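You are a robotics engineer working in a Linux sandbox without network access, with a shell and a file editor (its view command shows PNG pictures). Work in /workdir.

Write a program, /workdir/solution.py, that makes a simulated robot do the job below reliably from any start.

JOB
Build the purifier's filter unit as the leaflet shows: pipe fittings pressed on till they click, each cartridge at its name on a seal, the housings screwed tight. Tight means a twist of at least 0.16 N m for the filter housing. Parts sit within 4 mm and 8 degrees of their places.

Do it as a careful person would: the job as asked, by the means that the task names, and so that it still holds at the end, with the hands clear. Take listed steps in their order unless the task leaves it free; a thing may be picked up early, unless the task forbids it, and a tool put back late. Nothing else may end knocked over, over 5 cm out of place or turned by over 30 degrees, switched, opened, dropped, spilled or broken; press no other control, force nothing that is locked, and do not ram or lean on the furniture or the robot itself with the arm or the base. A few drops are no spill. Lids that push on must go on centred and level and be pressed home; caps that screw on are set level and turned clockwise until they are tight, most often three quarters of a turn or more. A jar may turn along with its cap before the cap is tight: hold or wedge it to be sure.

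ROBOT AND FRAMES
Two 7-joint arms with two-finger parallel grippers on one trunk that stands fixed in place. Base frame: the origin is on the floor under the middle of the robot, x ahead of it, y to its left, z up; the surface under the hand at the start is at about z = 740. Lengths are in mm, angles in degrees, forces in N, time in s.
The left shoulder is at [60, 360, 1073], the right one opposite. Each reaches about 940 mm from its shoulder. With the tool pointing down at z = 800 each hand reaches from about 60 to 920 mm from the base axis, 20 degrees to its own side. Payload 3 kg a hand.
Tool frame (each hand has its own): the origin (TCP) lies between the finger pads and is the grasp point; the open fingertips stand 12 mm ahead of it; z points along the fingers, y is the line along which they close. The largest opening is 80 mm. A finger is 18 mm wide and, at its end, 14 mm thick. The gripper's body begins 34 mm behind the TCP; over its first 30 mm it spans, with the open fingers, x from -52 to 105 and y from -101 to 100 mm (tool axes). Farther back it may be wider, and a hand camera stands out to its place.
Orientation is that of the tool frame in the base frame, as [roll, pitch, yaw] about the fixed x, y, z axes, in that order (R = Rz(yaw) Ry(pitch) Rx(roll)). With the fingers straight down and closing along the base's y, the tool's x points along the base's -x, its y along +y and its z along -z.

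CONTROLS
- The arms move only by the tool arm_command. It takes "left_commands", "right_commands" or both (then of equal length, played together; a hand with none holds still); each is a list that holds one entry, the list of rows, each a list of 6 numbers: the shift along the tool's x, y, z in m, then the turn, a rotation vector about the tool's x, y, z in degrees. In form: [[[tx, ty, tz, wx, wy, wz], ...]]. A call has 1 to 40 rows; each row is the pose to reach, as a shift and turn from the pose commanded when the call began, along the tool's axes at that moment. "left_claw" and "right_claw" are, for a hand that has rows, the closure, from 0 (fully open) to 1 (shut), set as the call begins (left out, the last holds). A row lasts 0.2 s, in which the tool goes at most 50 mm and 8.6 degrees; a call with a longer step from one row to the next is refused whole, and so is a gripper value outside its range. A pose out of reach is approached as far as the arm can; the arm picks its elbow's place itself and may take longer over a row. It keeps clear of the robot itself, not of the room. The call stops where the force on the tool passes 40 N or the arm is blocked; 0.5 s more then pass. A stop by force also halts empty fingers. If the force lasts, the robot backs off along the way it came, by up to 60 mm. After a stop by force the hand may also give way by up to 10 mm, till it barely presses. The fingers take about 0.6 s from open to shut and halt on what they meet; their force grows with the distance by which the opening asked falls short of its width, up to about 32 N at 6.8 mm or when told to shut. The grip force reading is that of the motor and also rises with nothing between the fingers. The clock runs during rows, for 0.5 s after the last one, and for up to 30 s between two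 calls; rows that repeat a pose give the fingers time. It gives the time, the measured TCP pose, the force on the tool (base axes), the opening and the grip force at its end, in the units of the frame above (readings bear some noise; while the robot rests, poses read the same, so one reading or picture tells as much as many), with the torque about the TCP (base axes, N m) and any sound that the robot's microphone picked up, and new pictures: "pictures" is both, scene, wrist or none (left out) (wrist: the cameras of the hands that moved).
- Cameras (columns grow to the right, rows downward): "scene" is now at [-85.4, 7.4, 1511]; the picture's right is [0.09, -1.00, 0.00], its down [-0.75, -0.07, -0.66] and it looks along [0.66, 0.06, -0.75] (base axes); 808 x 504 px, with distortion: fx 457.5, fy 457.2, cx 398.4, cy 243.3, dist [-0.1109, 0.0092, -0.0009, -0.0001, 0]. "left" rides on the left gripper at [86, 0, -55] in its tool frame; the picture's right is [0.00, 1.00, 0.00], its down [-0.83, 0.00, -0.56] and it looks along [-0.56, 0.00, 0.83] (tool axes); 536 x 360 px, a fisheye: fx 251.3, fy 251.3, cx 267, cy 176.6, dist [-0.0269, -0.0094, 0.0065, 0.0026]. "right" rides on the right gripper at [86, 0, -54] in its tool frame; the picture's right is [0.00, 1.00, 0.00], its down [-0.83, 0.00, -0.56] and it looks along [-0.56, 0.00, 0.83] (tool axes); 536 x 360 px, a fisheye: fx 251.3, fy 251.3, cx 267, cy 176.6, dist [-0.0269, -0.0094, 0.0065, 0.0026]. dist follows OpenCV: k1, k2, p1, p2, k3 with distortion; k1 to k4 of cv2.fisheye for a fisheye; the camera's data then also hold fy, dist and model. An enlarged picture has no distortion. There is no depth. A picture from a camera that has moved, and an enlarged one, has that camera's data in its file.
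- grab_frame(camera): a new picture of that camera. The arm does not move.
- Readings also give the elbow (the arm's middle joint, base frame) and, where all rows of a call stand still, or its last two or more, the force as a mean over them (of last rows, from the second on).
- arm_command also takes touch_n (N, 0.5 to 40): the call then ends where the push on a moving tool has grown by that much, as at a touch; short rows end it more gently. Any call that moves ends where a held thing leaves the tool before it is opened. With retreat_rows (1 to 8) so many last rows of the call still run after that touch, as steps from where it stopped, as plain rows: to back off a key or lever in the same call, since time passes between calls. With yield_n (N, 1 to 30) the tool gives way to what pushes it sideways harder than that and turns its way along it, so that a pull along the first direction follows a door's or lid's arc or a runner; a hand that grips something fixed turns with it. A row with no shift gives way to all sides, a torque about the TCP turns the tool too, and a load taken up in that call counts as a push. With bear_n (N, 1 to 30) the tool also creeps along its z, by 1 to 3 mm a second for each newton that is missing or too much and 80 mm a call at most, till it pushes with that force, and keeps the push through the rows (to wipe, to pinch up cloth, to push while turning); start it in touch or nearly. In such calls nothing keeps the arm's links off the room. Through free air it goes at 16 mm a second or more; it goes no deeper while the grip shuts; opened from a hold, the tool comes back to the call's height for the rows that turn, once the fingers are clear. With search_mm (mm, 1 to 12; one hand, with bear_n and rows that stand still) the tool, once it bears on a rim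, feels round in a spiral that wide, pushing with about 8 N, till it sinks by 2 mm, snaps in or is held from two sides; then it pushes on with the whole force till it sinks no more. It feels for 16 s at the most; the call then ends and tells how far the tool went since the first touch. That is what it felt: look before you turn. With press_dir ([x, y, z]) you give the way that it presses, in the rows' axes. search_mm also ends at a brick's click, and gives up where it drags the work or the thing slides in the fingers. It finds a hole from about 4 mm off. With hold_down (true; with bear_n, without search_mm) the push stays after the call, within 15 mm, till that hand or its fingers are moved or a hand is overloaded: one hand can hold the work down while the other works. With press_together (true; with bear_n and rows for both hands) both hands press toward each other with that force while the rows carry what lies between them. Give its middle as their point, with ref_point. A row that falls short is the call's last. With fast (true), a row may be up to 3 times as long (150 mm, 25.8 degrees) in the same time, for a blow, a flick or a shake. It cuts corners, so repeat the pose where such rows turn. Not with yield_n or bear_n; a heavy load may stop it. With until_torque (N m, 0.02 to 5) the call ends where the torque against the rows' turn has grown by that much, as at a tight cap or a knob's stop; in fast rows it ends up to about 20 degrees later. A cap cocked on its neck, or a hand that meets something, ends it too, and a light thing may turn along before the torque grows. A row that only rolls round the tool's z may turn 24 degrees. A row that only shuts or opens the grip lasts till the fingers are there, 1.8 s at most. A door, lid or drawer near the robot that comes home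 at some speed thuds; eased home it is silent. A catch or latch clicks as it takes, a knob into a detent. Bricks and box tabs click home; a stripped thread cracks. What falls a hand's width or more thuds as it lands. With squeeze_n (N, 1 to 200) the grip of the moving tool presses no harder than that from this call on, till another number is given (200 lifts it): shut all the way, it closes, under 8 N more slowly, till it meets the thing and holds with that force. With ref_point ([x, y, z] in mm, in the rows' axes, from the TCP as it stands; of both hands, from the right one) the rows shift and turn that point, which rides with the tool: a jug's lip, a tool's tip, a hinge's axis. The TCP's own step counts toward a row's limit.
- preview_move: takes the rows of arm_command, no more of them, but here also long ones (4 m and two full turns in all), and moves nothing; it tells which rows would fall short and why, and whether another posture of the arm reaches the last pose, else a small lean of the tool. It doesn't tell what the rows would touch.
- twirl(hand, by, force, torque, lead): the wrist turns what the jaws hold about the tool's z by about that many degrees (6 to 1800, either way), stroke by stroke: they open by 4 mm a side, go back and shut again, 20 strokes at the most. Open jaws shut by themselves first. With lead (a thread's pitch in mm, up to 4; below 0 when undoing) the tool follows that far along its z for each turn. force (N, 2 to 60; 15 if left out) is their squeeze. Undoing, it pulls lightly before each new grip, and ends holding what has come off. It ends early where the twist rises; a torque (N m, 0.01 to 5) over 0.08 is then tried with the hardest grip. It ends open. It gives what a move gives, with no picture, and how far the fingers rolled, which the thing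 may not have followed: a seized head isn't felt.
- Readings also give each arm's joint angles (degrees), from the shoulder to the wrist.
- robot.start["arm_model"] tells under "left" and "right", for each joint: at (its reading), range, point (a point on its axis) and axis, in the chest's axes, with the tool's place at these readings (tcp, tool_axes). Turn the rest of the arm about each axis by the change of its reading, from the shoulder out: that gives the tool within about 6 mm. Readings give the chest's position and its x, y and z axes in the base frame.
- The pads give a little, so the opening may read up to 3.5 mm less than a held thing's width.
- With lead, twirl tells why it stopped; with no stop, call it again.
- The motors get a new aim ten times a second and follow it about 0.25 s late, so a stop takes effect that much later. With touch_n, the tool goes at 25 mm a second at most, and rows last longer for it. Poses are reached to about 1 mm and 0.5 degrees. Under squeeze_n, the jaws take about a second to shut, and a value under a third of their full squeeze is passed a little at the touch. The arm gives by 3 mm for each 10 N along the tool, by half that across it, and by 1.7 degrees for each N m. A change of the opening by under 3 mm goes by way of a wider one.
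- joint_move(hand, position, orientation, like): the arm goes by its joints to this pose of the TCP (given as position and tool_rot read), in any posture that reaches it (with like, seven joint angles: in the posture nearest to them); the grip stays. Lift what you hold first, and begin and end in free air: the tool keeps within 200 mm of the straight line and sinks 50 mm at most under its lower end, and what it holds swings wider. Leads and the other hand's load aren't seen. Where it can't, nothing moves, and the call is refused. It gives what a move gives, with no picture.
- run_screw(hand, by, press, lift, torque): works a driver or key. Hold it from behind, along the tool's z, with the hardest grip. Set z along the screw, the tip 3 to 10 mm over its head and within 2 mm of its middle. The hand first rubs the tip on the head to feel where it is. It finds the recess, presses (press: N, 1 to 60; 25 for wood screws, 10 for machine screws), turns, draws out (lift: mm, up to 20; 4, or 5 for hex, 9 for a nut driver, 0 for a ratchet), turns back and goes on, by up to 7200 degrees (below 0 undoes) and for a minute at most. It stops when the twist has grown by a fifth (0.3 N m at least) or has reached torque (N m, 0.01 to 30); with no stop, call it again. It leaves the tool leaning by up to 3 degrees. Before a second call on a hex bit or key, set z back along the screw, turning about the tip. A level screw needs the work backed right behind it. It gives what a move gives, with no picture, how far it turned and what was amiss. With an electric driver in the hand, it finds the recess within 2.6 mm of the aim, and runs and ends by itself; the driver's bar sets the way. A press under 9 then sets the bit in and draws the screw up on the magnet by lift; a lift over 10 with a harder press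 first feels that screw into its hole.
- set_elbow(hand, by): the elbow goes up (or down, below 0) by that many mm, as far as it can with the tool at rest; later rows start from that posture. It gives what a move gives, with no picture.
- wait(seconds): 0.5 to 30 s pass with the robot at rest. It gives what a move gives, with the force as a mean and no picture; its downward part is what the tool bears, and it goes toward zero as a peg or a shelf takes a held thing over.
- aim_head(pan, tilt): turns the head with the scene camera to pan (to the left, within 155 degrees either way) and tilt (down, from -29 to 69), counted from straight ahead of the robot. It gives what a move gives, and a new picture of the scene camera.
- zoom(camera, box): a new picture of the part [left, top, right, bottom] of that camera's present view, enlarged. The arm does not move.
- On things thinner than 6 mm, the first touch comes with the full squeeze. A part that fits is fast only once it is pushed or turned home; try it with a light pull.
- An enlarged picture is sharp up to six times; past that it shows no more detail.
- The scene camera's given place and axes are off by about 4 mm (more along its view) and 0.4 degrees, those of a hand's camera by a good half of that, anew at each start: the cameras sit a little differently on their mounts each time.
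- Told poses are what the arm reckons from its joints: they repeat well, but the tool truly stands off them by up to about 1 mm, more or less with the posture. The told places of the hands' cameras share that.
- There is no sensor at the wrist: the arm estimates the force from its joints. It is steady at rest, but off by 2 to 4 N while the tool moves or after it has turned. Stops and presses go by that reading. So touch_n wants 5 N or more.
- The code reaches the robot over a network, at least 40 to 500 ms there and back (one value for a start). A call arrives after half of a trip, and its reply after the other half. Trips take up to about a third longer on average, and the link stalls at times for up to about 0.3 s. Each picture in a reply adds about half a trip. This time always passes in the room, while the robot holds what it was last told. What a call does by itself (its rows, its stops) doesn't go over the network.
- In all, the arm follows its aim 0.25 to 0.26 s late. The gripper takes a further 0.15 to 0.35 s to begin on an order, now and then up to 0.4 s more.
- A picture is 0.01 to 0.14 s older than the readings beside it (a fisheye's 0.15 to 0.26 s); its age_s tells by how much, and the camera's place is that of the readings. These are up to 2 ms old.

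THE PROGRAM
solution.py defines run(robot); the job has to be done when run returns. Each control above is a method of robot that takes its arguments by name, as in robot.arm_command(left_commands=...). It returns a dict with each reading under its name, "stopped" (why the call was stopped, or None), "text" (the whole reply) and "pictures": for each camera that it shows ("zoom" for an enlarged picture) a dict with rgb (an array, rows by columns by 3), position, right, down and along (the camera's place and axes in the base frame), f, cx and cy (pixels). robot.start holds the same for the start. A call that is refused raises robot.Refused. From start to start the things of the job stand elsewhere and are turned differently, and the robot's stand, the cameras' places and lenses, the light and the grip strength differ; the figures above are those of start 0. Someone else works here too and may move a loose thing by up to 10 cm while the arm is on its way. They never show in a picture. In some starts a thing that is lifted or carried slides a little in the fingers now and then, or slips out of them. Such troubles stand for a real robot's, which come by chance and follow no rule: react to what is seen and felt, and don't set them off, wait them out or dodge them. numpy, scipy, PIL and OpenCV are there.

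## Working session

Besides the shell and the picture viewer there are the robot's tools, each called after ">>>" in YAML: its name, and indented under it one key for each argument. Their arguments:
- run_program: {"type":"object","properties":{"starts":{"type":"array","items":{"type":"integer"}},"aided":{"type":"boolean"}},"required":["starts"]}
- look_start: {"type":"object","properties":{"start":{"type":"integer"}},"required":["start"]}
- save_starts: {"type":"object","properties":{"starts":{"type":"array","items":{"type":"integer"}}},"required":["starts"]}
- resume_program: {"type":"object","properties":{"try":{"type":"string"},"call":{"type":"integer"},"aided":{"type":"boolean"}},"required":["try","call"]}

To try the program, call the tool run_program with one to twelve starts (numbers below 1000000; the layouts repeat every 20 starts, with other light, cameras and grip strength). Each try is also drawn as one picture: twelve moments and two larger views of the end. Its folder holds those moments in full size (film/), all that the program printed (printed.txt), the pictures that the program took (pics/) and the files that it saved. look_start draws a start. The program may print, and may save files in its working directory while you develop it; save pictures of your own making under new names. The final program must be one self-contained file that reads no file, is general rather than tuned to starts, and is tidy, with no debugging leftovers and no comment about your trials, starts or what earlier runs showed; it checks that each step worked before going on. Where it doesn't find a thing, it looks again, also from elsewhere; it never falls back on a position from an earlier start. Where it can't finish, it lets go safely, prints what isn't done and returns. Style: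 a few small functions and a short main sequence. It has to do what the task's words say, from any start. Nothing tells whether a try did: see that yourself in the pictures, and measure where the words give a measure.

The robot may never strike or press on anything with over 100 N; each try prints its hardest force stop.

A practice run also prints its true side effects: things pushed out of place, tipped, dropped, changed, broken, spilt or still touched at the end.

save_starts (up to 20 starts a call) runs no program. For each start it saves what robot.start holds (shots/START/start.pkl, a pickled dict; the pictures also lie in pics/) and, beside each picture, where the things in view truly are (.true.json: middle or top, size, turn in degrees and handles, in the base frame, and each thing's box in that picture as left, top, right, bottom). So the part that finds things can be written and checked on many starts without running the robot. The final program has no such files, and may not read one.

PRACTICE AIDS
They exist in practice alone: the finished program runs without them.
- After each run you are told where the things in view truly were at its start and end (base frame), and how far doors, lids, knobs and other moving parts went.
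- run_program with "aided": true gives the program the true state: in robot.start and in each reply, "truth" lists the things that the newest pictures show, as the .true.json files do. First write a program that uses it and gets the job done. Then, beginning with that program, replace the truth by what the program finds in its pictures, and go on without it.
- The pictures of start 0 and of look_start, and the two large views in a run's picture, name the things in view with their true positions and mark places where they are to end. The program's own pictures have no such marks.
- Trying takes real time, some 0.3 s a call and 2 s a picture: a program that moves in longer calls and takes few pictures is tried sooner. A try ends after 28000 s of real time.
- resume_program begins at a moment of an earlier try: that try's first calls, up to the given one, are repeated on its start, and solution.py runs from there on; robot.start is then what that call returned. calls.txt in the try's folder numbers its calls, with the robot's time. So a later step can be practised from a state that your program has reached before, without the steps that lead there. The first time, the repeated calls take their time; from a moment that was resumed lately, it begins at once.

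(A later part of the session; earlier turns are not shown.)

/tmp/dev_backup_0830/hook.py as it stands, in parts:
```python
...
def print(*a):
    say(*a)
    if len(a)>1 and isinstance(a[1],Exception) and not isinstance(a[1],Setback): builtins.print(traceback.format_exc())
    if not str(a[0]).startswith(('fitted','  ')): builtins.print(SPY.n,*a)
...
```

>>> run_program:
  starts: [400,403,405,409,410,411,412,413,414,416,418,419]
  aided: false

```text
start 400: the program ran to its end; ended at 1153 s after 663 calls; force stops 0; side effects: none; picture: runs/020_start400/film.png
truly, at the start (base frame, mm): filter base middle [683.0, 13.0, 774.0], turned -90.0 degrees; rubber seal middle [479.0, 130.0, 745.0], turned -145.0 degrees; sediment cartridge middle [569.0, -233.0, 776.0], turned -21.0 degrees; rubber seal middle [568.0, -41.0, 745.0], turned 40.0 degrees; carbon cartridge middle [527.0, 293.0, 776.0], turned -108.0 degrees; rubber seal middle [557.0, 177.0, 745.0], turned -178.0 degrees; membrane cartridge middle [583.0, 84.0, 776.0], turned 85.0 degrees; rubber seal middle [405.0, -273.0, 745.0], turned 121.0 degrees; mineral cartridge middle [648.0, -281.0, 776.0], turned -151.0 degrees; filter housing middle [653.0, 265.0, 800.0], turned -149.0 degrees; filter housing middle [745.0, -219.0, 800.0], turned -83.0 degrees; filter housing middle [743.0, 238.0, 800.0], turned -101.0 degrees; filter housing middle [838.0, -296.0, 800.0], turned -135.0 degrees; link pipe middle [528.0, -103.0, 757.0], turned 5.0 degrees; link pipe middle [426.0, 12.0, 757.0], turned 24.0 degrees; link pipe middle [470.0, -103.0, 757.0], turned -95.0 degrees
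truly, at the end (base frame, mm): filter base middle [683.0, 14.0, 774.0], turned -90.0 degrees; rubber seal middle [707.0, 51.0, 785.0], turned -116.0 degrees; sediment cartridge middle [708.0, 124.0, 826.0], turned 24.0 degrees; rubber seal middle [706.0, -97.0, 785.0], turned 83.0 degrees; carbon cartridge middle [707.0, 51.0, 826.0], turned -92.0 degrees; rubber seal middle [708.0, 124.0, 785.0], turned 151.0 degrees; membrane cartridge middle [706.0, -24.0, 826.0], turned 9.0 degrees; rubber seal middle [707.0, -24.0, 785.0], turned 166.0 degrees; mineral cartridge middle [706.0, -98.0, 826.0], turned -136.0 degrees; filter housing middle [707.0, 51.0, 828.0], turned 16.0 degrees; filter housing middle [706.0, -23.0, 828.0], turned 111.0 degrees; filter housing middle [707.0, 125.0, 828.0], turned 78.0 degrees; filter housing middle [706.0, -97.0, 828.0], turned 59.0 degrees; link pipe middle [641.0, 14.0, 785.0], turned 90.0 degrees; link pipe middle [641.0, 88.0, 785.0], turned 89.0 degrees; link pipe middle [640.0, -60.0, 785.0], turned -90.0 degrees
fitted: link pipe
fitted: link pipe
fitted: link pipe
fitted: orange elbow
fitted: blue elbow
fitted: restrictor
fitted: seal
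fitted: seal
fitted: seal
fitted: seal
fitted: sediment cartridge
fitted: carbon cartridge
fitted: membrane cartridge
fitted: mineral cartridge
the housing bears a twist of 0.57 N m
fitted: housing
the housing bears a twist of 0.48 N m
fitted: housing
the housing bears a twist of 0.34 N m
fitted: housing
the housing bears a twist of 0.49 N m
fitted: housing

start 403: the program ran to its end; ended at 1273 s after 749 calls; force stops 3, the hardest at 40 N; side effects: none; picture: runs/020_start403/film.png
truly, at the start (base frame, mm): filter base middle [797.0, 44.0, 774.0], turned -89.0 degrees; rubber seal middle [519.0, 168.0, 745.0], turned 114.0 degrees; sediment cartridge middle [664.0, -126.0, 776.0], turned -121.0 degrees; rubber seal middle [552.0, -209.0, 745.0], turned -37.0 degrees; carbon cartridge middle [704.0, 333.0, 776.0], turned -23.0 degrees; rubber seal middle [657.0, 254.0, 745.0], turned 92.0 degrees; membrane cartridge middle [677.0, 185.0, 776.0], turned 7.0 degrees; rubber seal middle [603.0, -227.0, 745.0], turned -176.0 degrees; mineral cartridge middle [713.0, -258.0, 776.0], turned 18.0 degrees; filter housing middle [756.0, 249.0, 800.0], turned -84.0 degrees; filter housing middle [761.0, -177.0, 800.0], turned -172.0 degrees; filter housing middle [808.0, 354.0, 800.0], turned 100.0 degrees; filter housing middle [847.0, -182.0, 800.0], turned -171.0 degrees; link pipe middle [680.0, 28.0, 757.0], turned -10.0 degrees; link pipe middle [686.0, 107.0, 757.0], turned 78.0 degrees; link pipe middle [546.0, -25.0, 757.0], turned 110.0 degrees
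truly, at the end (base frame, mm): filter base middle [709.0, 43.0, 774.0], turned -83.0 degrees; rubber seal middle [727.0, 83.0, 785.0], turned 46.0 degrees; sediment cartridge middle [719.0, 156.0, 826.0], turned -128.0 degrees; rubber seal middle [747.0, -64.0, 785.0], turned -30.0 degrees; carbon cartridge middle [727.0, 83.0, 826.0], turned 29.0 degrees; rubber seal middle [719.0, 156.0, 785.0], turned 98.0 degrees; membrane cartridge middle [737.0, 9.0, 826.0], turned -87.0 degrees; rubber seal middle [737.0, 9.0, 785.0], turned -93.0 degrees; mineral cartridge middle [746.0, -63.0, 826.0], turned 25.0 degrees; filter housing middle [728.0, 83.0, 828.0], turned 88.0 degrees; filter housing middle [737.0, 9.0, 828.0], turned 16.0 degrees; filter housing middle [718.0, 156.0, 828.0], turned -103.0 degrees; filter housing middle [746.0, -64.0, 828.0], turned 46.0 degrees; link pipe middle [667.0, 38.0, 785.0], turned -83.0 degrees; link pipe middle [657.0, 111.0, 785.0], turned 97.0 degrees; link pipe middle [676.0, -36.0, 785.0], turned 97.0 degrees
fitted: link pipe
fitted: link pipe
fitted: link pipe
fitted: orange elbow
fitted: blue elbow
fitted: restrictor
fitted: seal
fitted: seal
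fitted: seal
fitted: seal
fitted: sediment cartridge
fitted: carbon cartridge
fitted: membrane cartridge
fitted: mineral cartridge
the housing bears a twist of 0.84 N m
fitted: housing
the housing bears a twist of 0.67 N m
fitted: housing
the housing bears a twist of 0.63 N m
fitted: housing
the housing bears a twist of 0.83 N m
fitted: housing

start 405: the program ran to its end; ended at 1228 s after 647 calls; force stops 0; side effects: none; picture: runs/020_start405/film.png
truly, at the start (base frame, mm): filter base middle [725.0, 135.0, 774.0], turned -90.0 degrees; rubber seal middle [597.0, 301.0, 745.0], turned 76.0 degrees; sediment cartridge middle [599.0, -44.0, 776.0], turned 137.0 degrees; rubber seal middle [434.0, 8.0, 745.0], turned 66.0 degrees; carbon cartridge middle [592.0, 428.0, 776.0], turned 83.0 degrees; rubber seal middle [498.0, 379.0, 745.0], turned -66.0 degrees; membrane cartridge middle [585.0, 196.0, 776.0], turned -9.0 degrees; rubber seal middle [529.0, -94.0, 745.0], turned -7.0 degrees; mineral cartridge middle [625.0, -150.0, 776.0], turned -73.0 degrees; filter housing middle [754.0, 363.0, 800.0], turned 157.0 degrees; filter housing middle [724.0, -119.0, 800.0], turned 148.0 degrees; filter housing middle [853.0, 384.0, 800.0], turned 87.0 degrees; filter housing middle [822.0, -100.0, 800.0], turned 18.0 degrees; link pipe middle [480.0, 308.0, 757.0], turned -122.0 degrees; link pipe middle [495.0, 239.0, 757.0], turned -144.0 degrees; link pipe middle [482.0, 165.0, 757.0], turned -21.0 degrees
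truly, at the end (base frame, mm): filter base middle [725.0, 135.0, 774.0], turned -90.0 degrees; rubber seal middle [750.0, 246.0, 785.0], turned 61.0 degrees; sediment cartridge middle [750.0, 245.0, 826.0], turned 152.0 degrees; rubber seal middle [750.0, 98.0, 785.0], turned 97.0 degrees; carbon cartridge middle [749.0, 172.0, 826.0], turned 68.0 degrees; rubber seal middle [749.0, 171.0, 785.0], turned -126.0 degrees; membrane cartridge middle [750.0, 97.0, 826.0], turned -112.0 degrees; rubber seal middle [749.0, 23.0, 785.0], turned 97.0 degrees; mineral cartridge middle [749.0, 23.0, 826.0], turned -29.0 degrees; filter housing middle [750.0, 245.0, 828.0], turned -39.0 degrees; filter housing middle [749.0, 97.0, 828.0], turned -64.0 degrees; filter housing middle [749.0, 171.0, 828.0], turned -138.0 degrees; filter housing middle [749.0, 23.0, 828.0], turned -177.0 degrees; link pipe middle [683.0, 209.0, 785.0], turned -89.0 degrees; link pipe middle [683.0, 61.0, 785.0], turned -90.0 degrees; link pipe middle [683.0, 135.0, 785.0], turned -90.0 degrees
fitted: link pipe
fitted: link pipe
fitted: link pipe
fitted: orange elbow
fitted: blue elbow
fitted: restrictor
fitted: seal
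fitted: seal
fitted: seal
fitted: seal
fitted: sediment cartridge
fitted: carbon cartridge
setback: stopped in row 9 (left hand): the held thing left the tool; the commanded pose is now the measured one
fitted: membrane cartridge
fitted: mineral cartridge
the housing bears a twist of 0.23 N m
fitted: housing
the housing bears a twist of 0.30 N m
fitted: housing
setback: stopped in row 8 (left hand): the held thing left the tool; the commanded pose is now the measured one
the housing bears a twist of 0.57 N m
fitted: housing
the housing bears a twist of 0.39 N m
fitted: housing

start 409: the program ran to its end; ended at 1122 s after 677 calls; force stops 0; side effects: none; picture: runs/020_start409/film.png
truly, at the start (base frame, mm): filter base middle [725.0, 47.0, 774.0], turned -90.0 degrees; rubber seal middle [453.0, 240.0, 745.0], turned 21.0 degrees; sediment cartridge middle [606.0, -42.0, 776.0], turned -164.0 degrees; rubber seal middle [478.0, -188.0, 745.0], turned 49.0 degrees; carbon cartridge middle [592.0, 296.0, 776.0], turned -60.0 degrees; rubber seal middle [383.0, 199.0, 745.0], turned 36.0 degrees; membrane cartridge middle [600.0, 37.0, 776.0], turned 118.0 degrees; rubber seal middle [566.0, -242.0, 745.0], turned 17.0 degrees; mineral cartridge middle [638.0, -223.0, 776.0], turned -114.0 degrees; filter housing middle [721.0, 309.0, 800.0], turned -85.0 degrees; filter housing middle [751.0, -163.0, 800.0], turned 53.0 degrees; filter housing middle [830.0, 289.0, 800.0], turned -69.0 degrees; filter housing middle [751.0, -261.0, 800.0], turned -87.0 degrees; link pipe middle [565.0, 106.0, 757.0], turned -173.0 degrees; link pipe middle [463.0, -5.0, 757.0], turned -82.0 degrees; link pipe middle [538.0, -39.0, 757.0], turned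 97.0 degrees
truly, at the end (base frame, mm): filter base middle [712.0, 49.0, 774.0], turned -88.0 degrees; rubber seal middle [732.0, 160.0, 785.0], turned 23.0 degrees; sediment cartridge middle [732.0, 160.0, 826.0], turned -133.0 degrees; rubber seal middle [735.0, 86.0, 785.0], turned 82.0 degrees; carbon cartridge middle [735.0, 87.0, 826.0], turned -88.0 degrees; rubber seal middle [738.0, 13.0, 785.0], turned 8.0 degrees; membrane cartridge middle [738.0, 12.0, 826.0], turned 121.0 degrees; rubber seal middle [741.0, -61.0, 785.0], turned 4.0 degrees; mineral cartridge middle [741.0, -61.0, 826.0], turned -81.0 degrees; filter housing middle [732.0, 160.0, 828.0], turned 82.0 degrees; filter housing middle [738.0, 13.0, 828.0], turned -110.0 degrees; filter housing middle [735.0, 87.0, 828.0], turned 84.0 degrees; filter housing middle [741.0, -61.0, 828.0], turned 96.0 degrees; link pipe middle [670.0, 47.0, 785.0], turned -88.0 degrees; link pipe middle [667.0, 121.0, 785.0], turned -88.0 degrees; link pipe middle [674.0, -27.0, 785.0], turned 92.0 degrees
fitted: link pipe
fitted: link pipe
fitted: link pipe
fitted: orange elbow
fitted: blue elbow
fitted: restrictor
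fitted: seal
fitted: seal
fitted: seal
fitted: seal
fitted: sediment cartridge
fitted: carbon cartridge
fitted: membrane cartridge
fitted: mineral cartridge
the housing bears a twist of 0.46 N m
fitted: housing
the housing bears a twist of 0.39 N m
fitted: housing
the housing bears a twist of 0.37 N m
fitted: housing
the housing bears a twist of 0.52 N m
fitted: housing

start 410: the program ran to its end; ended at 1183 s after 677 calls; force stops 0; side effects: none; picture: runs/020_start410/film.png
truly, at the start (base frame, mm): filter base middle [715.0, 107.0, 774.0], turned -106.0 degrees; rubber seal middle [396.0, 212.0, 745.0], turned 26.0 degrees; sediment cartridge middle [548.0, -2.0, 776.0], turned -40.0 degrees; rubber seal middle [351.0, 121.0, 745.0], turned -172.0 degrees; carbon cartridge middle [598.0, 402.0, 776.0], turned 150.0 degrees; rubber seal middle [439.0, 436.0, 745.0], turned 100.0 degrees; membrane cartridge middle [533.0, 307.0, 776.0], turned 7.0 degrees; rubber seal middle [493.0, -99.0, 745.0], turned 34.0 degrees; mineral cartridge middle [556.0, -160.0, 776.0], turned 108.0 degrees; filter housing middle [690.0, 340.0, 800.0], turned -93.0 degrees; filter housing middle [674.0, -117.0, 800.0], turned 73.0 degrees; filter housing middle [856.0, 412.0, 800.0], turned 25.0 degrees; filter housing middle [798.0, -155.0, 800.0], turned -54.0 degrees; link pipe middle [534.0, 225.0, 757.0], turned 100.0 degrees; link pipe middle [500.0, 123.0, 757.0], turned -45.0 degrees; link pipe middle [484.0, 220.0, 757.0], turned 58.0 degrees
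truly, at the end (base frame, mm): filter base middle [713.0, 108.0, 774.0], turned -106.0 degrees; rubber seal middle [726.0, 65.0, 785.0], turned -20.0 degrees; sediment cartridge middle [768.0, 207.0, 826.0], turned -26.0 degrees; rubber seal middle [768.0, 207.0, 785.0], turned -143.0 degrees; carbon cartridge middle [746.0, 137.0, 826.0], turned 134.0 degrees; rubber seal middle [747.0, 137.0, 785.0], turned -36.0 degrees; membrane cartridge middle [726.0, 65.0, 826.0], turned 6.0 degrees; rubber seal middle [705.0, -5.0, 785.0], turned 156.0 degrees; mineral cartridge middle [705.0, -5.0, 826.0], turned 120.0 degrees; filter housing middle [768.0, 207.0, 828.0], turned 65.0 degrees; filter housing middle [747.0, 136.0, 828.0], turned -78.0 degrees; filter housing middle [726.0, 66.0, 828.0], turned 128.0 degrees; filter housing middle [705.0, -5.0, 828.0], turned 123.0 degrees; link pipe middle [652.0, 49.0, 785.0], turned 73.0 degrees; link pipe middle [694.0, 191.0, 785.0], turned -107.0 degrees; link pipe middle [673.0, 120.0, 785.0], turned -107.0 degrees
fitted: link pipe
fitted: link pipe
fitted: link pipe
setback: the orange elbow is not where it was
fitted: orange elbow
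fitted: blue elbow
fitted: restrictor
fitted: seal
fitted: seal
fitted: seal
fitted: seal
fitted: sediment cartridge
fitted: carbon cartridge
fitted: membrane cartridge
fitted: mineral cartridge
the housing bears a twist of 0.50 N m
fitted: housing
the housing bears a twist of 0.59 N m
fitted: housing
the housing bears a twist of 0.29 N m
fitted: housing
setback: stopped in row 10 (right hand): the held thing left the tool; the commanded pose is now the measured one
the housing bears a twist of 0.57 N m
fitted: housing

start 411: the program ran to its end; ended at 1350 s after 704 calls; force stops 0; side effects: none; picture: runs/020_start411/film.png
truly, at the start (base frame, mm): filter base middle [743.0, 30.0, 774.0], turned -78.0 degrees; rubber seal middle [552.0, 68.0, 745.0], turned -51.0 degrees; sediment cartridge middle [623.0, -175.0, 776.0], turned 7.0 degrees; rubber seal middle [502.0, -145.0, 745.0], turned -20.0 degrees; carbon cartridge middle [623.0, 353.0, 776.0], turned -18.0 degrees; rubber seal middle [477.0, 203.0, 745.0], turned -15.0 degrees; membrane cartridge middle [584.0, 159.0, 776.0], turned 73.0 degrees; rubber seal middle [456.0, -256.0, 745.0], turned -146.0 degrees; mineral cartridge middle [591.0, -263.0, 776.0], turned -56.0 degrees; filter housing middle [743.0, 262.0, 800.0], turned 115.0 degrees; filter housing middle [725.0, -202.0, 800.0], turned 57.0 degrees; filter housing middle [827.0, 244.0, 800.0], turned -97.0 degrees; filter housing middle [818.0, -237.0, 800.0], turned 3.0 degrees; link pipe middle [579.0, 220.0, 757.0], turned -13.0 degrees; link pipe middle [478.0, 29.0, 757.0], turned -31.0 degrees; link pipe middle [601.0, -48.0, 757.0], turned -31.0 degrees
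truly, at the end (base frame, mm): filter base middle [701.0, 31.0, 774.0], turned -74.0 degrees; rubber seal middle [693.0, 144.0, 785.0], turned -109.0 degrees; sediment cartridge middle [693.0, 143.0, 826.0], turned 39.0 degrees; rubber seal middle [735.0, 2.0, 785.0], turned -32.0 degrees; carbon cartridge middle [713.0, 74.0, 826.0], turned -17.0 degrees; rubber seal middle [713.0, 73.0, 785.0], turned 17.0 degrees; membrane cartridge middle [734.0, 2.0, 826.0], turned 60.0 degrees; rubber seal middle [755.0, -69.0, 785.0], turned -130.0 degrees; mineral cartridge middle [755.0, -69.0, 826.0], turned -71.0 degrees; filter housing middle [693.0, 144.0, 828.0], turned -63.0 degrees; filter housing middle [713.0, 73.0, 828.0], turned -106.0 degrees; filter housing middle [755.0, -69.0, 828.0], turned 39.0 degrees; filter housing middle [734.0, 2.0, 828.0], turned -161.0 degrees; link pipe middle [660.0, 19.0, 785.0], turned -74.0 degrees; link pipe middle [681.0, -52.0, 785.0], turned -74.0 degrees; link pipe middle [640.0, 90.0, 785.0], turned -74.0 degrees
fitted: link pipe
fitted: link pipe
fitted: link pipe
fitted: orange elbow
fitted: blue elbow
fitted: restrictor
fitted: seal
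fitted: seal
fitted: seal
fitted: seal
fitted: sediment cartridge
fitted: carbon cartridge
fitted: membrane cartridge
fitted: mineral cartridge
the housing bears a twist of 0.83 N m
fitted: housing
the housing bears a twist of 0.76 N m
fitted: housing
the housing bears a twist of 0.57 N m
fitted: housing
the housing bears a twist of 0.36 N m
fitted: housing

start 412: the program ran to its end; ended at 1192 s after 659 calls; force stops 0; side effects: none; picture: runs/020_start412/film.png
truly, at the start (base frame, mm): filter base middle [684.0, -6.0, 774.0], turned -87.0 degrees; rubber seal middle [560.0, 89.0, 745.0], turned -59.0 degrees; sediment cartridge middle [679.0, -291.0, 776.0], turned -178.0 degrees; rubber seal middle [406.0, -197.0, 745.0], turned -135.0 degrees; carbon cartridge middle [625.0, 299.0, 776.0], turned 178.0 degrees; rubber seal middle [492.0, 144.0, 745.0], turned -50.0 degrees; membrane cartridge middle [477.0, 31.0, 776.0], turned -49.0 degrees; rubber seal middle [480.0, -190.0, 745.0], turned 92.0 degrees; mineral cartridge middle [560.0, -207.0, 776.0], turned -8.0 degrees; filter housing middle [591.0, 227.0, 800.0], turned -66.0 degrees; filter housing middle [754.0, -223.0, 800.0], turned 160.0 degrees; filter housing middle [746.0, 238.0, 800.0], turned -167.0 degrees; filter housing middle [845.0, -289.0, 800.0], turned -175.0 degrees; link pipe middle [530.0, 23.0, 757.0], turned 85.0 degrees; link pipe middle [524.0, -101.0, 757.0], turned 54.0 degrees; link pipe middle [390.0, -28.0, 757.0], turned -59.0 degrees
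truly, at the end (base frame, mm): filter base middle [684.0, -6.0, 774.0], turned -87.0 degrees; rubber seal middle [713.0, -116.0, 785.0], turned -12.0 degrees; sediment cartridge middle [703.0, 106.0, 826.0], turned -146.0 degrees; rubber seal middle [703.0, 105.0, 785.0], turned -134.0 degrees; carbon cartridge middle [707.0, 31.0, 826.0], turned -149.0 degrees; rubber seal middle [707.0, 32.0, 785.0], turned -79.0 degrees; membrane cartridge middle [710.0, -42.0, 826.0], turned -46.0 degrees; rubber seal middle [710.0, -43.0, 785.0], turned 170.0 degrees; mineral cartridge middle [713.0, -116.0, 826.0], turned -6.0 degrees; filter housing middle [703.0, 106.0, 828.0], turned 101.0 degrees; filter housing middle [710.0, -42.0, 828.0], turned -3.0 degrees; filter housing middle [706.0, 32.0, 828.0], turned 1.0 degrees; filter housing middle [713.0, -116.0, 828.0], turned 23.0 degrees; link pipe middle [645.0, -82.0, 785.0], turned 92.0 degrees; link pipe middle [639.0, 66.0, 785.0], turned 92.0 degrees; link pipe middle [642.0, -8.0, 785.0], turned -88.0 degrees
fitted: link pipe
fitted: link pipe
fitted: link pipe
fitted: orange elbow
fitted: blue elbow
fitted: restrictor
setback: the seal is not where it was
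fitted: seal
fitted: seal
fitted: seal
fitted: seal
fitted: sediment cartridge
fitted: carbon cartridge
fitted: membrane cartridge
fitted: mineral cartridge
the housing bears a twist of 0.39 N m
fitted: housing
the housing bears a twist of 0.57 N m
fitted: housing
the housing bears a twist of 0.29 N m
fitted: housing
the housing bears a twist of 0.74 N m
fitted: housing

start 413: the program ran to its end; ended at 1163 s after 662 calls; force stops 0; side effects: none; picture: runs/020_start413/film.png
truly, at the start (base frame, mm): filter base middle [712.0, -2.0, 774.0], turned -87.0 degrees; rubber seal middle [553.0, 78.0, 745.0], turned 0.0 degrees; sediment cartridge middle [575.0, -288.0, 776.0], turned -28.0 degrees; rubber seal middle [407.0, -171.0, 745.0], turned -46.0 degrees; carbon cartridge middle [599.0, 308.0, 776.0], turned 102.0 degrees; rubber seal middle [481.0, 265.0, 745.0], turned -108.0 degrees; membrane cartridge middle [536.0, 151.0, 776.0], turned 55.0 degrees; rubber seal middle [448.0, -336.0, 745.0], turned -88.0 degrees; mineral cartridge middle [643.0, -290.0, 776.0], turned -1.0 degrees; filter housing middle [677.0, 255.0, 800.0], turned -106.0 degrees; filter housing middle [690.0, -209.0, 800.0], turned -77.0 degrees; filter housing middle [757.0, 283.0, 800.0], turned -105.0 degrees; filter housing middle [779.0, -262.0, 800.0], turned 174.0 degrees; link pipe middle [594.0, 45.0, 757.0], turned -88.0 degrees; link pipe middle [536.0, -4.0, 757.0], turned -170.0 degrees; link pipe middle [515.0, -98.0, 757.0], turned 90.0 degrees
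truly, at the end (base frame, mm): filter base middle [713.0, -2.0, 774.0], turned -87.0 degrees; rubber seal middle [743.0, -112.0, 785.0], turned 123.0 degrees; sediment cartridge middle [731.0, 110.0, 826.0], turned 20.0 degrees; rubber seal middle [731.0, 110.0, 785.0], turned 2.0 degrees; carbon cartridge middle [735.0, 36.0, 826.0], turned 75.0 degrees; rubber seal middle [734.0, 36.0, 785.0], turned 120.0 degrees; membrane cartridge middle [739.0, -38.0, 826.0], turned 44.0 degrees; rubber seal middle [739.0, -38.0, 785.0], turned -40.0 degrees; mineral cartridge middle [743.0, -111.0, 826.0], turned 3.0 degrees; filter housing middle [731.0, 110.0, 828.0], turned 17.0 degrees; filter housing middle [743.0, -112.0, 828.0], turned 106.0 degrees; filter housing middle [735.0, 36.0, 828.0], turned 48.0 degrees; filter housing middle [739.0, -38.0, 828.0], turned -3.0 degrees; link pipe middle [675.0, -78.0, 785.0], turned -87.0 degrees; link pipe middle [667.0, 69.0, 785.0], turned -87.0 degrees; link pipe middle [671.0, -5.0, 785.0], turned 93.0 degrees
fitted: link pipe
fitted: link pipe
fitted: link pipe
fitted: orange elbow
fitted: blue elbow
fitted: restrictor
fitted: seal
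fitted: seal
fitted: seal
fitted: seal
fitted: sediment cartridge
fitted: carbon cartridge
fitted: membrane cartridge
fitted: mineral cartridge
the housing bears a twist of 0.36 N m
fitted: housing
the housing bears a twist of 0.75 N m
fitted: housing
the housing bears a twist of 0.37 N m
fitted: housing
the housing bears a twist of 0.29 N m
fitted: housing

start 414: the program ran to its end; ended at 1093 s after 618 calls; force stops 1, the hardest at 40 N; side effects: none; picture: runs/020_start414/film.png
truly, at the start (base frame, mm): filter base middle [683.0, 138.0, 774.0], turned -94.0 degrees; rubber seal middle [501.0, 197.0, 745.0], turned -1.0 degrees; sediment cartridge middle [576.0, -82.0, 776.0], turned 15.0 degrees; rubber seal middle [557.0, -148.0, 745.0], turned -22.0 degrees; carbon cartridge middle [552.0, 450.0, 776.0], turned 49.0 degrees; rubber seal middle [452.0, 325.0, 745.0], turned -80.0 degrees; membrane cartridge middle [547.0, 357.0, 776.0], turned 101.0 degrees; rubber seal middle [424.0, -154.0, 745.0], turned -42.0 degrees; mineral cartridge middle [637.0, -174.0, 776.0], turned -165.0 degrees; filter housing middle [637.0, 356.0, 800.0], turned -91.0 degrees; filter housing middle [680.0, -90.0, 800.0], turned -90.0 degrees; filter housing middle [727.0, 374.0, 800.0], turned -96.0 degrees; filter housing middle [771.0, -163.0, 800.0], turned -90.0 degrees; link pipe middle [563.0, 192.0, 757.0], turned 121.0 degrees; link pipe middle [533.0, 87.0, 757.0], turned 64.0 degrees; link pipe middle [368.0, 124.0, 757.0], turned -112.0 degrees
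truly, at the end (base frame, mm): filter base middle [682.0, 138.0, 774.0], turned -95.0 degrees; rubber seal middle [716.0, 247.0, 785.0], turned 9.0 degrees; sediment cartridge middle [716.0, 246.0, 826.0], turned 54.0 degrees; rubber seal middle [697.0, 25.0, 785.0], turned 34.0 degrees; carbon cartridge middle [710.0, 173.0, 826.0], turned 44.0 degrees; rubber seal middle [710.0, 173.0, 785.0], turned -143.0 degrees; membrane cartridge middle [704.0, 99.0, 826.0], turned 81.0 degrees; rubber seal middle [704.0, 99.0, 785.0], turned -1.0 degrees; mineral cartridge middle [697.0, 26.0, 826.0], turned -155.0 degrees; filter housing middle [709.0, 173.0, 828.0], turned 70.0 degrees; filter housing middle [703.0, 99.0, 828.0], turned 85.0 degrees; filter housing middle [715.0, 247.0, 828.0], turned 79.0 degrees; filter housing middle [697.0, 25.0, 828.0], turned 100.0 degrees; link pipe middle [647.0, 215.0, 785.0], turned 85.0 degrees; link pipe middle [641.0, 141.0, 785.0], turned 85.0 degrees; link pipe middle [635.0, 68.0, 785.0], turned -95.0 degrees
fitted: link pipe
fitted: link pipe
fitted: link pipe
fitted: orange elbow
fitted: blue elbow
fitted: restrictor
fitted: seal
fitted: seal
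fitted: seal
fitted: seal
fitted: sediment cartridge
fitted: carbon cartridge
fitted: membrane cartridge
fitted: mineral cartridge
the housing bears a twist of 0.80 N m
fitted: housing
the housing bears a twist of 0.56 N m
fitted: housing
the housing bears a twist of 0.57 N m
fitted: housing
the housing bears a twist of 0.90 N m
fitted: housing

start 416: the program ran to its end; ended at 1231 s after 648 calls; force stops 0; side effects: none; picture: runs/020_start416/film.png
truly, at the start (base frame, mm): filter base middle [704.0, 77.0, 774.0], turned -88.0 degrees; rubber seal middle [544.0, 138.0, 745.0], turned 124.0 degrees; sediment cartridge middle [597.0, -35.0, 776.0], turned -98.0 degrees; rubber seal middle [537.0, -50.0, 745.0], turned -170.0 degrees; carbon cartridge middle [593.0, 320.0, 776.0], turned -61.0 degrees; rubber seal middle [350.0, 217.0, 745.0], turned -18.0 degrees; membrane cartridge middle [533.0, 213.0, 776.0], turned -132.0 degrees; rubber seal middle [426.0, -136.0, 745.0], turned -9.0 degrees; mineral cartridge middle [598.0, -170.0, 776.0], turned -60.0 degrees; filter housing middle [707.0, 287.0, 800.0], turned -5.0 degrees; filter housing middle [691.0, -183.0, 800.0], turned 17.0 degrees; filter housing middle [800.0, 343.0, 800.0], turned 71.0 degrees; filter housing middle [826.0, -178.0, 800.0], turned -107.0 degrees; link pipe middle [433.0, 127.0, 757.0], turned -160.0 degrees; link pipe middle [516.0, 10.0, 757.0], turned 23.0 degrees; link pipe middle [380.0, 16.0, 757.0], turned 163.0 degrees
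truly, at the end (base frame, mm): filter base middle [704.0, 76.0, 774.0], turned -88.0 degrees; rubber seal middle [727.0, 113.0, 785.0], turned -175.0 degrees; sediment cartridge middle [725.0, 187.0, 826.0], turned -81.0 degrees; rubber seal middle [730.0, -34.0, 785.0], turned 131.0 degrees; carbon cartridge middle [726.0, 114.0, 826.0], turned -74.0 degrees; rubber seal middle [729.0, 39.0, 785.0], turned -46.0 degrees; membrane cartridge middle [729.0, 40.0, 826.0], turned -146.0 degrees; rubber seal middle [724.0, 187.0, 785.0], turned 52.0 degrees; mineral cartridge middle [731.0, -34.0, 826.0], turned -43.0 degrees; filter housing middle [724.0, 187.0, 828.0], turned 161.0 degrees; filter housing middle [726.0, 113.0, 828.0], turned -116.0 degrees; filter housing middle [729.0, 39.0, 828.0], turned -137.0 degrees; filter housing middle [731.0, -35.0, 828.0], turned 90.0 degrees; link pipe middle [659.0, 148.0, 785.0], turned 92.0 degrees; link pipe middle [664.0, 0.0, 785.0], turned 92.0 degrees; link pipe middle [662.0, 74.0, 785.0], turned 92.0 degrees
fitted: link pipe
fitted: link pipe
fitted: link pipe
fitted: orange elbow
fitted: blue elbow
fitted: restrictor
fitted: seal
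fitted: seal
fitted: seal
fitted: seal
fitted: sediment cartridge
fitted: carbon cartridge
fitted: membrane cartridge
fitted: mineral cartridge
the housing bears a twist of 0.47 N m
fitted: housing
the housing bears a twist of 0.38 N m
fitted: housing
the housing bears a twist of 0.77 N m
fitted: housing
the housing bears a twist of 0.40 N m
fitted: housing

start 418: the program ran to its end; ended at 1127 s after 612 calls; force stops 0; side effects: none; picture: runs/020_start418/film.png
truly, at the start (base frame, mm): filter base middle [738.0, 96.0, 774.0], turned 91.0 degrees; rubber seal middle [529.0, 229.0, 745.0], turned -176.0 degrees; sediment cartridge middle [644.0, -106.0, 776.0], turned -84.0 degrees; rubber seal middle [534.0, -14.0, 745.0], turned 7.0 degrees; carbon cartridge middle [698.0, 425.0, 776.0], turned -162.0 degrees; rubber seal middle [545.0, 359.0, 745.0], turned 133.0 degrees; membrane cartridge middle [620.0, 229.0, 776.0], turned -64.0 degrees; rubber seal middle [598.0, -200.0, 745.0], turned -65.0 degrees; mineral cartridge middle [800.0, -183.0, 776.0], turned 99.0 degrees; filter housing middle [674.0, 318.0, 800.0], turned 151.0 degrees; filter housing middle [713.0, -134.0, 800.0], turned -69.0 degrees; filter housing middle [799.0, 380.0, 800.0], turned 30.0 degrees; filter housing middle [926.0, -171.0, 800.0], turned -87.0 degrees; link pipe middle [495.0, 160.0, 757.0], turned 7.0 degrees; link pipe middle [568.0, 141.0, 757.0], turned 24.0 degrees; link pipe middle [522.0, 56.0, 757.0], turned 14.0 degrees
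truly, at the end (base frame, mm): filter base middle [737.0, 96.0, 774.0], turned 91.0 degrees; rubber seal middle [714.0, 59.0, 785.0], turned 109.0 degrees; sediment cartridge middle [715.0, -15.0, 826.0], turned -128.0 degrees; rubber seal middle [714.0, -16.0, 785.0], turned -22.0 degrees; carbon cartridge middle [714.0, 58.0, 826.0], turned -161.0 degrees; rubber seal middle [713.0, 132.0, 785.0], turned 119.0 degrees; membrane cartridge middle [713.0, 132.0, 826.0], turned -47.0 degrees; rubber seal middle [712.0, 207.0, 785.0], turned -21.0 degrees; mineral cartridge middle [712.0, 206.0, 826.0], turned 57.0 degrees; filter housing middle [713.0, 59.0, 828.0], turned -58.0 degrees; filter housing middle [714.0, -15.0, 828.0], turned 126.0 degrees; filter housing middle [713.0, 133.0, 828.0], turned -164.0 degrees; filter housing middle [712.0, 207.0, 828.0], turned -176.0 degrees; link pipe middle [778.0, 170.0, 785.0], turned -90.0 degrees; link pipe middle [780.0, 22.0, 785.0], turned 90.0 degrees; link pipe middle [779.0, 96.0, 785.0], turned 90.0 degrees
fitted: link pipe
fitted: link pipe
fitted: link pipe
fitted: orange elbow
fitted: blue elbow
fitted: restrictor
fitted: seal
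fitted: seal
fitted: seal
fitted: seal
fitted: sediment cartridge
fitted: carbon cartridge
fitted: membrane cartridge
fitted: mineral cartridge
the housing bears a twist of 0.44 N m
fitted: housing
the housing bears a twist of 0.37 N m
fitted: housing
the housing bears a twist of 0.52 N m
fitted: housing
the housing bears a twist of 0.26 N m
fitted: housing

start 419: the program ran to its end; ended at 1156 s after 683 calls; force stops 0; side effects: none; picture: runs/020_start419/film.png
truly, at the start (base frame, mm): filter base middle [712.0, 97.0, 774.0], turned -97.0 degrees; rubber seal middle [337.0, 155.0, 745.0], turned -21.0 degrees; sediment cartridge middle [570.0, -138.0, 776.0], turned 82.0 degrees; rubber seal middle [444.0, 57.0, 745.0], turned -52.0 degrees; carbon cartridge middle [397.0, 306.0, 776.0], turned -135.0 degrees; rubber seal middle [307.0, 252.0, 745.0], turned -46.0 degrees; membrane cartridge middle [584.0, 200.0, 776.0], turned -80.0 degrees; rubber seal middle [421.0, -75.0, 745.0], turned 0.0 degrees; mineral cartridge middle [658.0, -211.0, 776.0], turned 111.0 degrees; filter housing middle [664.0, 337.0, 800.0], turned -82.0 degrees; filter housing middle [674.0, -114.0, 800.0], turned -104.0 degrees; filter housing middle [776.0, 375.0, 800.0], turned -74.0 degrees; filter housing middle [792.0, -189.0, 800.0], turned 113.0 degrees; link pipe middle [507.0, 86.0, 757.0], turned -157.0 degrees; link pipe middle [482.0, 193.0, 757.0], turned -109.0 degrees; link pipe middle [545.0, -1.0, 757.0], turned 16.0 degrees
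truly, at the end (base frame, mm): filter base middle [712.0, 96.0, 774.0], turned -97.0 degrees; rubber seal middle [722.0, -18.0, 785.0], turned -25.0 degrees; sediment cartridge middle [750.0, 203.0, 826.0], turned 114.0 degrees; rubber seal middle [741.0, 129.0, 785.0], turned -81.0 degrees; carbon cartridge middle [741.0, 130.0, 826.0], turned -157.0 degrees; rubber seal middle [732.0, 57.0, 785.0], turned -128.0 degrees; membrane cartridge middle [731.0, 57.0, 826.0], turned -87.0 degrees; rubber seal middle [750.0, 203.0, 785.0], turned 53.0 degrees; mineral cartridge middle [723.0, -17.0, 826.0], turned 103.0 degrees; filter housing middle [750.0, 203.0, 828.0], turned 91.0 degrees; filter housing middle [731.0, 56.0, 828.0], turned 125.0 degrees; filter housing middle [741.0, 130.0, 828.0], turned 27.0 degrees; filter housing middle [722.0, -17.0, 828.0], turned -74.0 degrees; link pipe middle [670.0, 101.0, 785.0], turned -98.0 degrees; link pipe middle [661.0, 28.0, 785.0], turned -97.0 degrees; link pipe middle [680.0, 175.0, 785.0], turned 84.0 degrees
fitted: link pipe
fitted: link pipe
fitted: link pipe
fitted: orange elbow
fitted: blue elbow
fitted: restrictor
fitted: seal
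fitted: seal
fitted: seal
setback: the seal is not where it was
fitted: seal
fitted: sediment cartridge
fitted: carbon cartridge
fitted: membrane cartridge
fitted: mineral cartridge
the housing bears a twist of 0.47 N m
fitted: housing
setback: stopped in row 11 (left hand): the held thing left the tool; the commanded pose is now the measured one
the housing bears a twist of 0.91 N m
fitted: housing
the housing bears a twist of 0.59 N m
fitted: housing
the housing bears a twist of 0.58 N m
fitted: housing
```

```bash
cd /workdir; cmp solution.py /tmp/solution_0830.py && echo same; ls runs/020_start400; ls runs/020_start400/film; ls runs/020_start400/pics | tail -4; python3 -c "
from PIL import Image
for f in ('film.png','film/11_1153s.png'): print(Image.open('runs/020_start400/'+f).size)"; head -c 600 runs/020_start400/calls.txt
```

```text
same
calls.txt
film
film.png
pics
printed.txt
solution.py
00_0s.png
01_31s.png
02_83s.png
03_137s.png
04_193s.png
05_276s.png
06_389s.png
07_540s.png
08_708s.png
09_875s.png
10_1027s.png
11_1153s.png
690_zoom.json
690_zoom.png
717_zoom.json
717_zoom.png
(1280, 1000)
(640, 400)
1 4.8 s arm_command
2 9.1 s arm_command
3 10.3 s aim_head
4 10.6 s zoom
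5 12.4 s aim_head
6 17.9 s arm_command
7 18.9 s arm_command
8 19.1 s zoom
9 24.8 s arm_command
10 25.7 s arm_command
11 31.1 s arm_command
12 32.0 s arm_command
13 32.2 s zoom
14 37.9 s arm_command
15 38.8 s arm_command
16 38.9 s zoom
17 55.1 s zoom
18 55.6 s preview_move
19 62.6 s arm_command
20 64.6 s arm_command
21 64.8 s zoom
22 67.0 s arm_command
23 71.7 s arm_command
24 71.8 s zoom
25 73.2 s arm_command
26 75.0 s arm_command
27 76.2 s arm_command
28 77.7 s arm_command
29 81.4 s arm_command
30 81.5 s zoom
31 83.2 s ar
```

View /workdir/runs/020_start405/film.png

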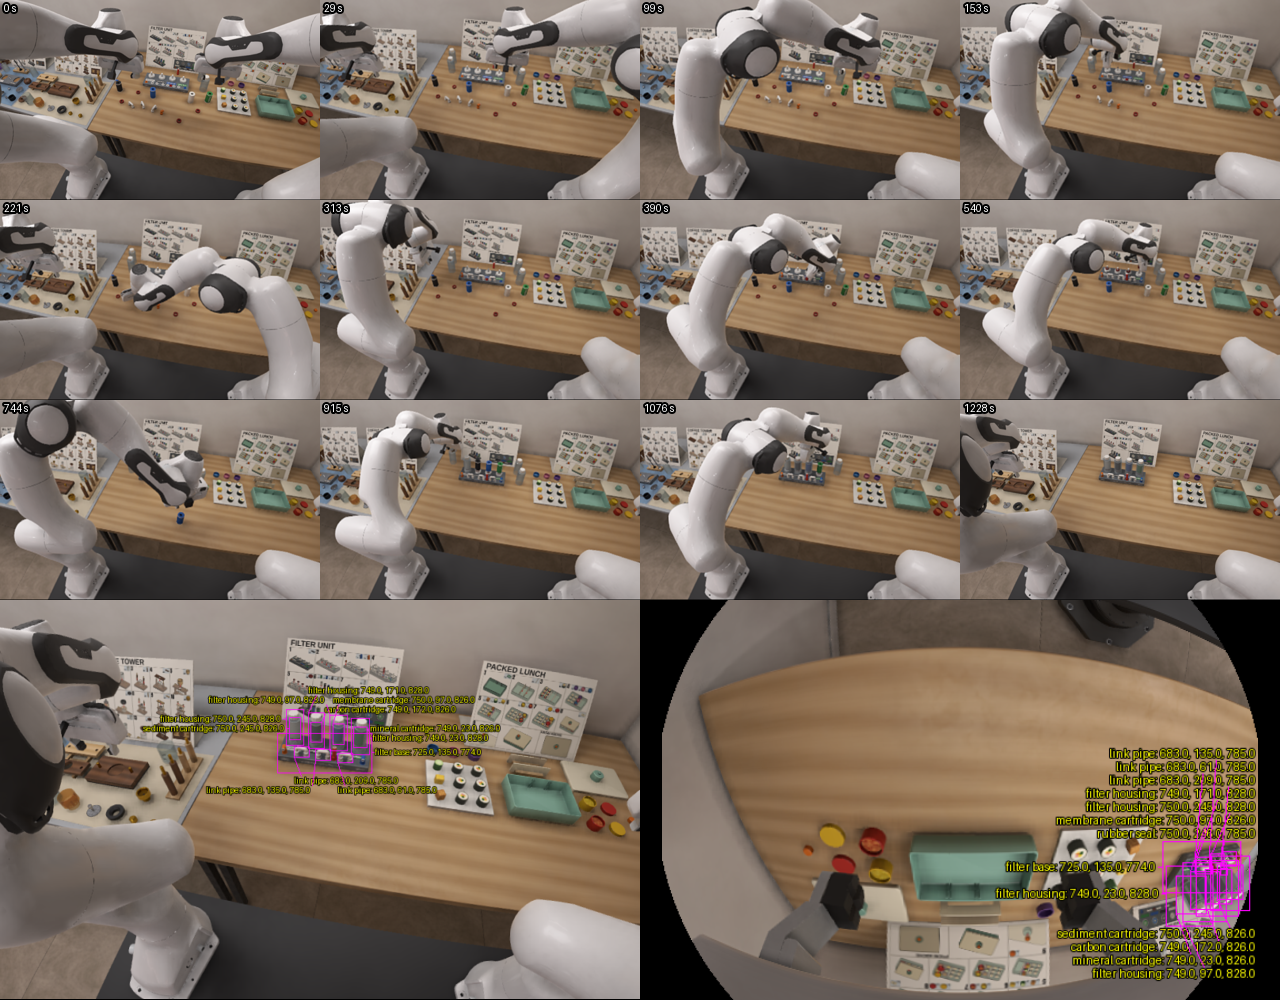

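```bash
cd /workdir && cmp solution.py /tmp/solution_0830.py && echo same && ls runs | tail -15 && ls runs/020_start405 && ls runs/020_start405/pics | tail -30 && cat runs/020_start405/printed.txt
```

```text
same
019_start315
019_start317
019_start319
020_start400
020_start403
020_start405
020_start409
020_start410
020_start411
020_start412
020_start413
020_start414
020_start416
020_start418
020_start419
calls.txt
film
film.png
pics
printed.txt
solution.py
581_zoom.json
581_zoom.png
584_zoom.json
584_zoom.png
593_zoom.json
593_zoom.png
597_zoom.json
597_zoom.png
600_zoom.json
600_zoom.png
606_zoom.json
606_zoom.png
609_zoom.json
609_zoom.png
616_zoom.json
616_zoom.png
646_zoom.json
646_zoom.png
649_zoom.json
649_zoom.png
653_zoom.json
653_zoom.png
659_zoom.json
659_zoom.png
662_zoom.json
662_zoom.png
669_zoom.json
669_zoom.png
698_zoom.json
698_zoom.png
fitted: link pipe
fitted: link pipe
fitted: link pipe
fitted: orange elbow
fitted: blue elbow
fitted: restrictor
fitted: seal
fitted: seal
fitted: seal
fitted: seal
fitted: sediment cartridge
fitted: carbon cartridge
setback: stopped in row 9 (left hand): the held thing left the tool; the commanded pose is now the measured one
fitted: membrane cartridge
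fitted: mineral cartridge
the housing bears a twist of 0.23 N m
fitted: housing
the housing bears a twist of 0.30 N m
fitted: housing
setback: stopped in row 8 (left hand): the held thing left the tool; the commanded pose is now the measured one
the housing bears a twist of 0.57 N m
fitted: housing
the housing bears a twist of 0.39 N m
fitted: housing
```

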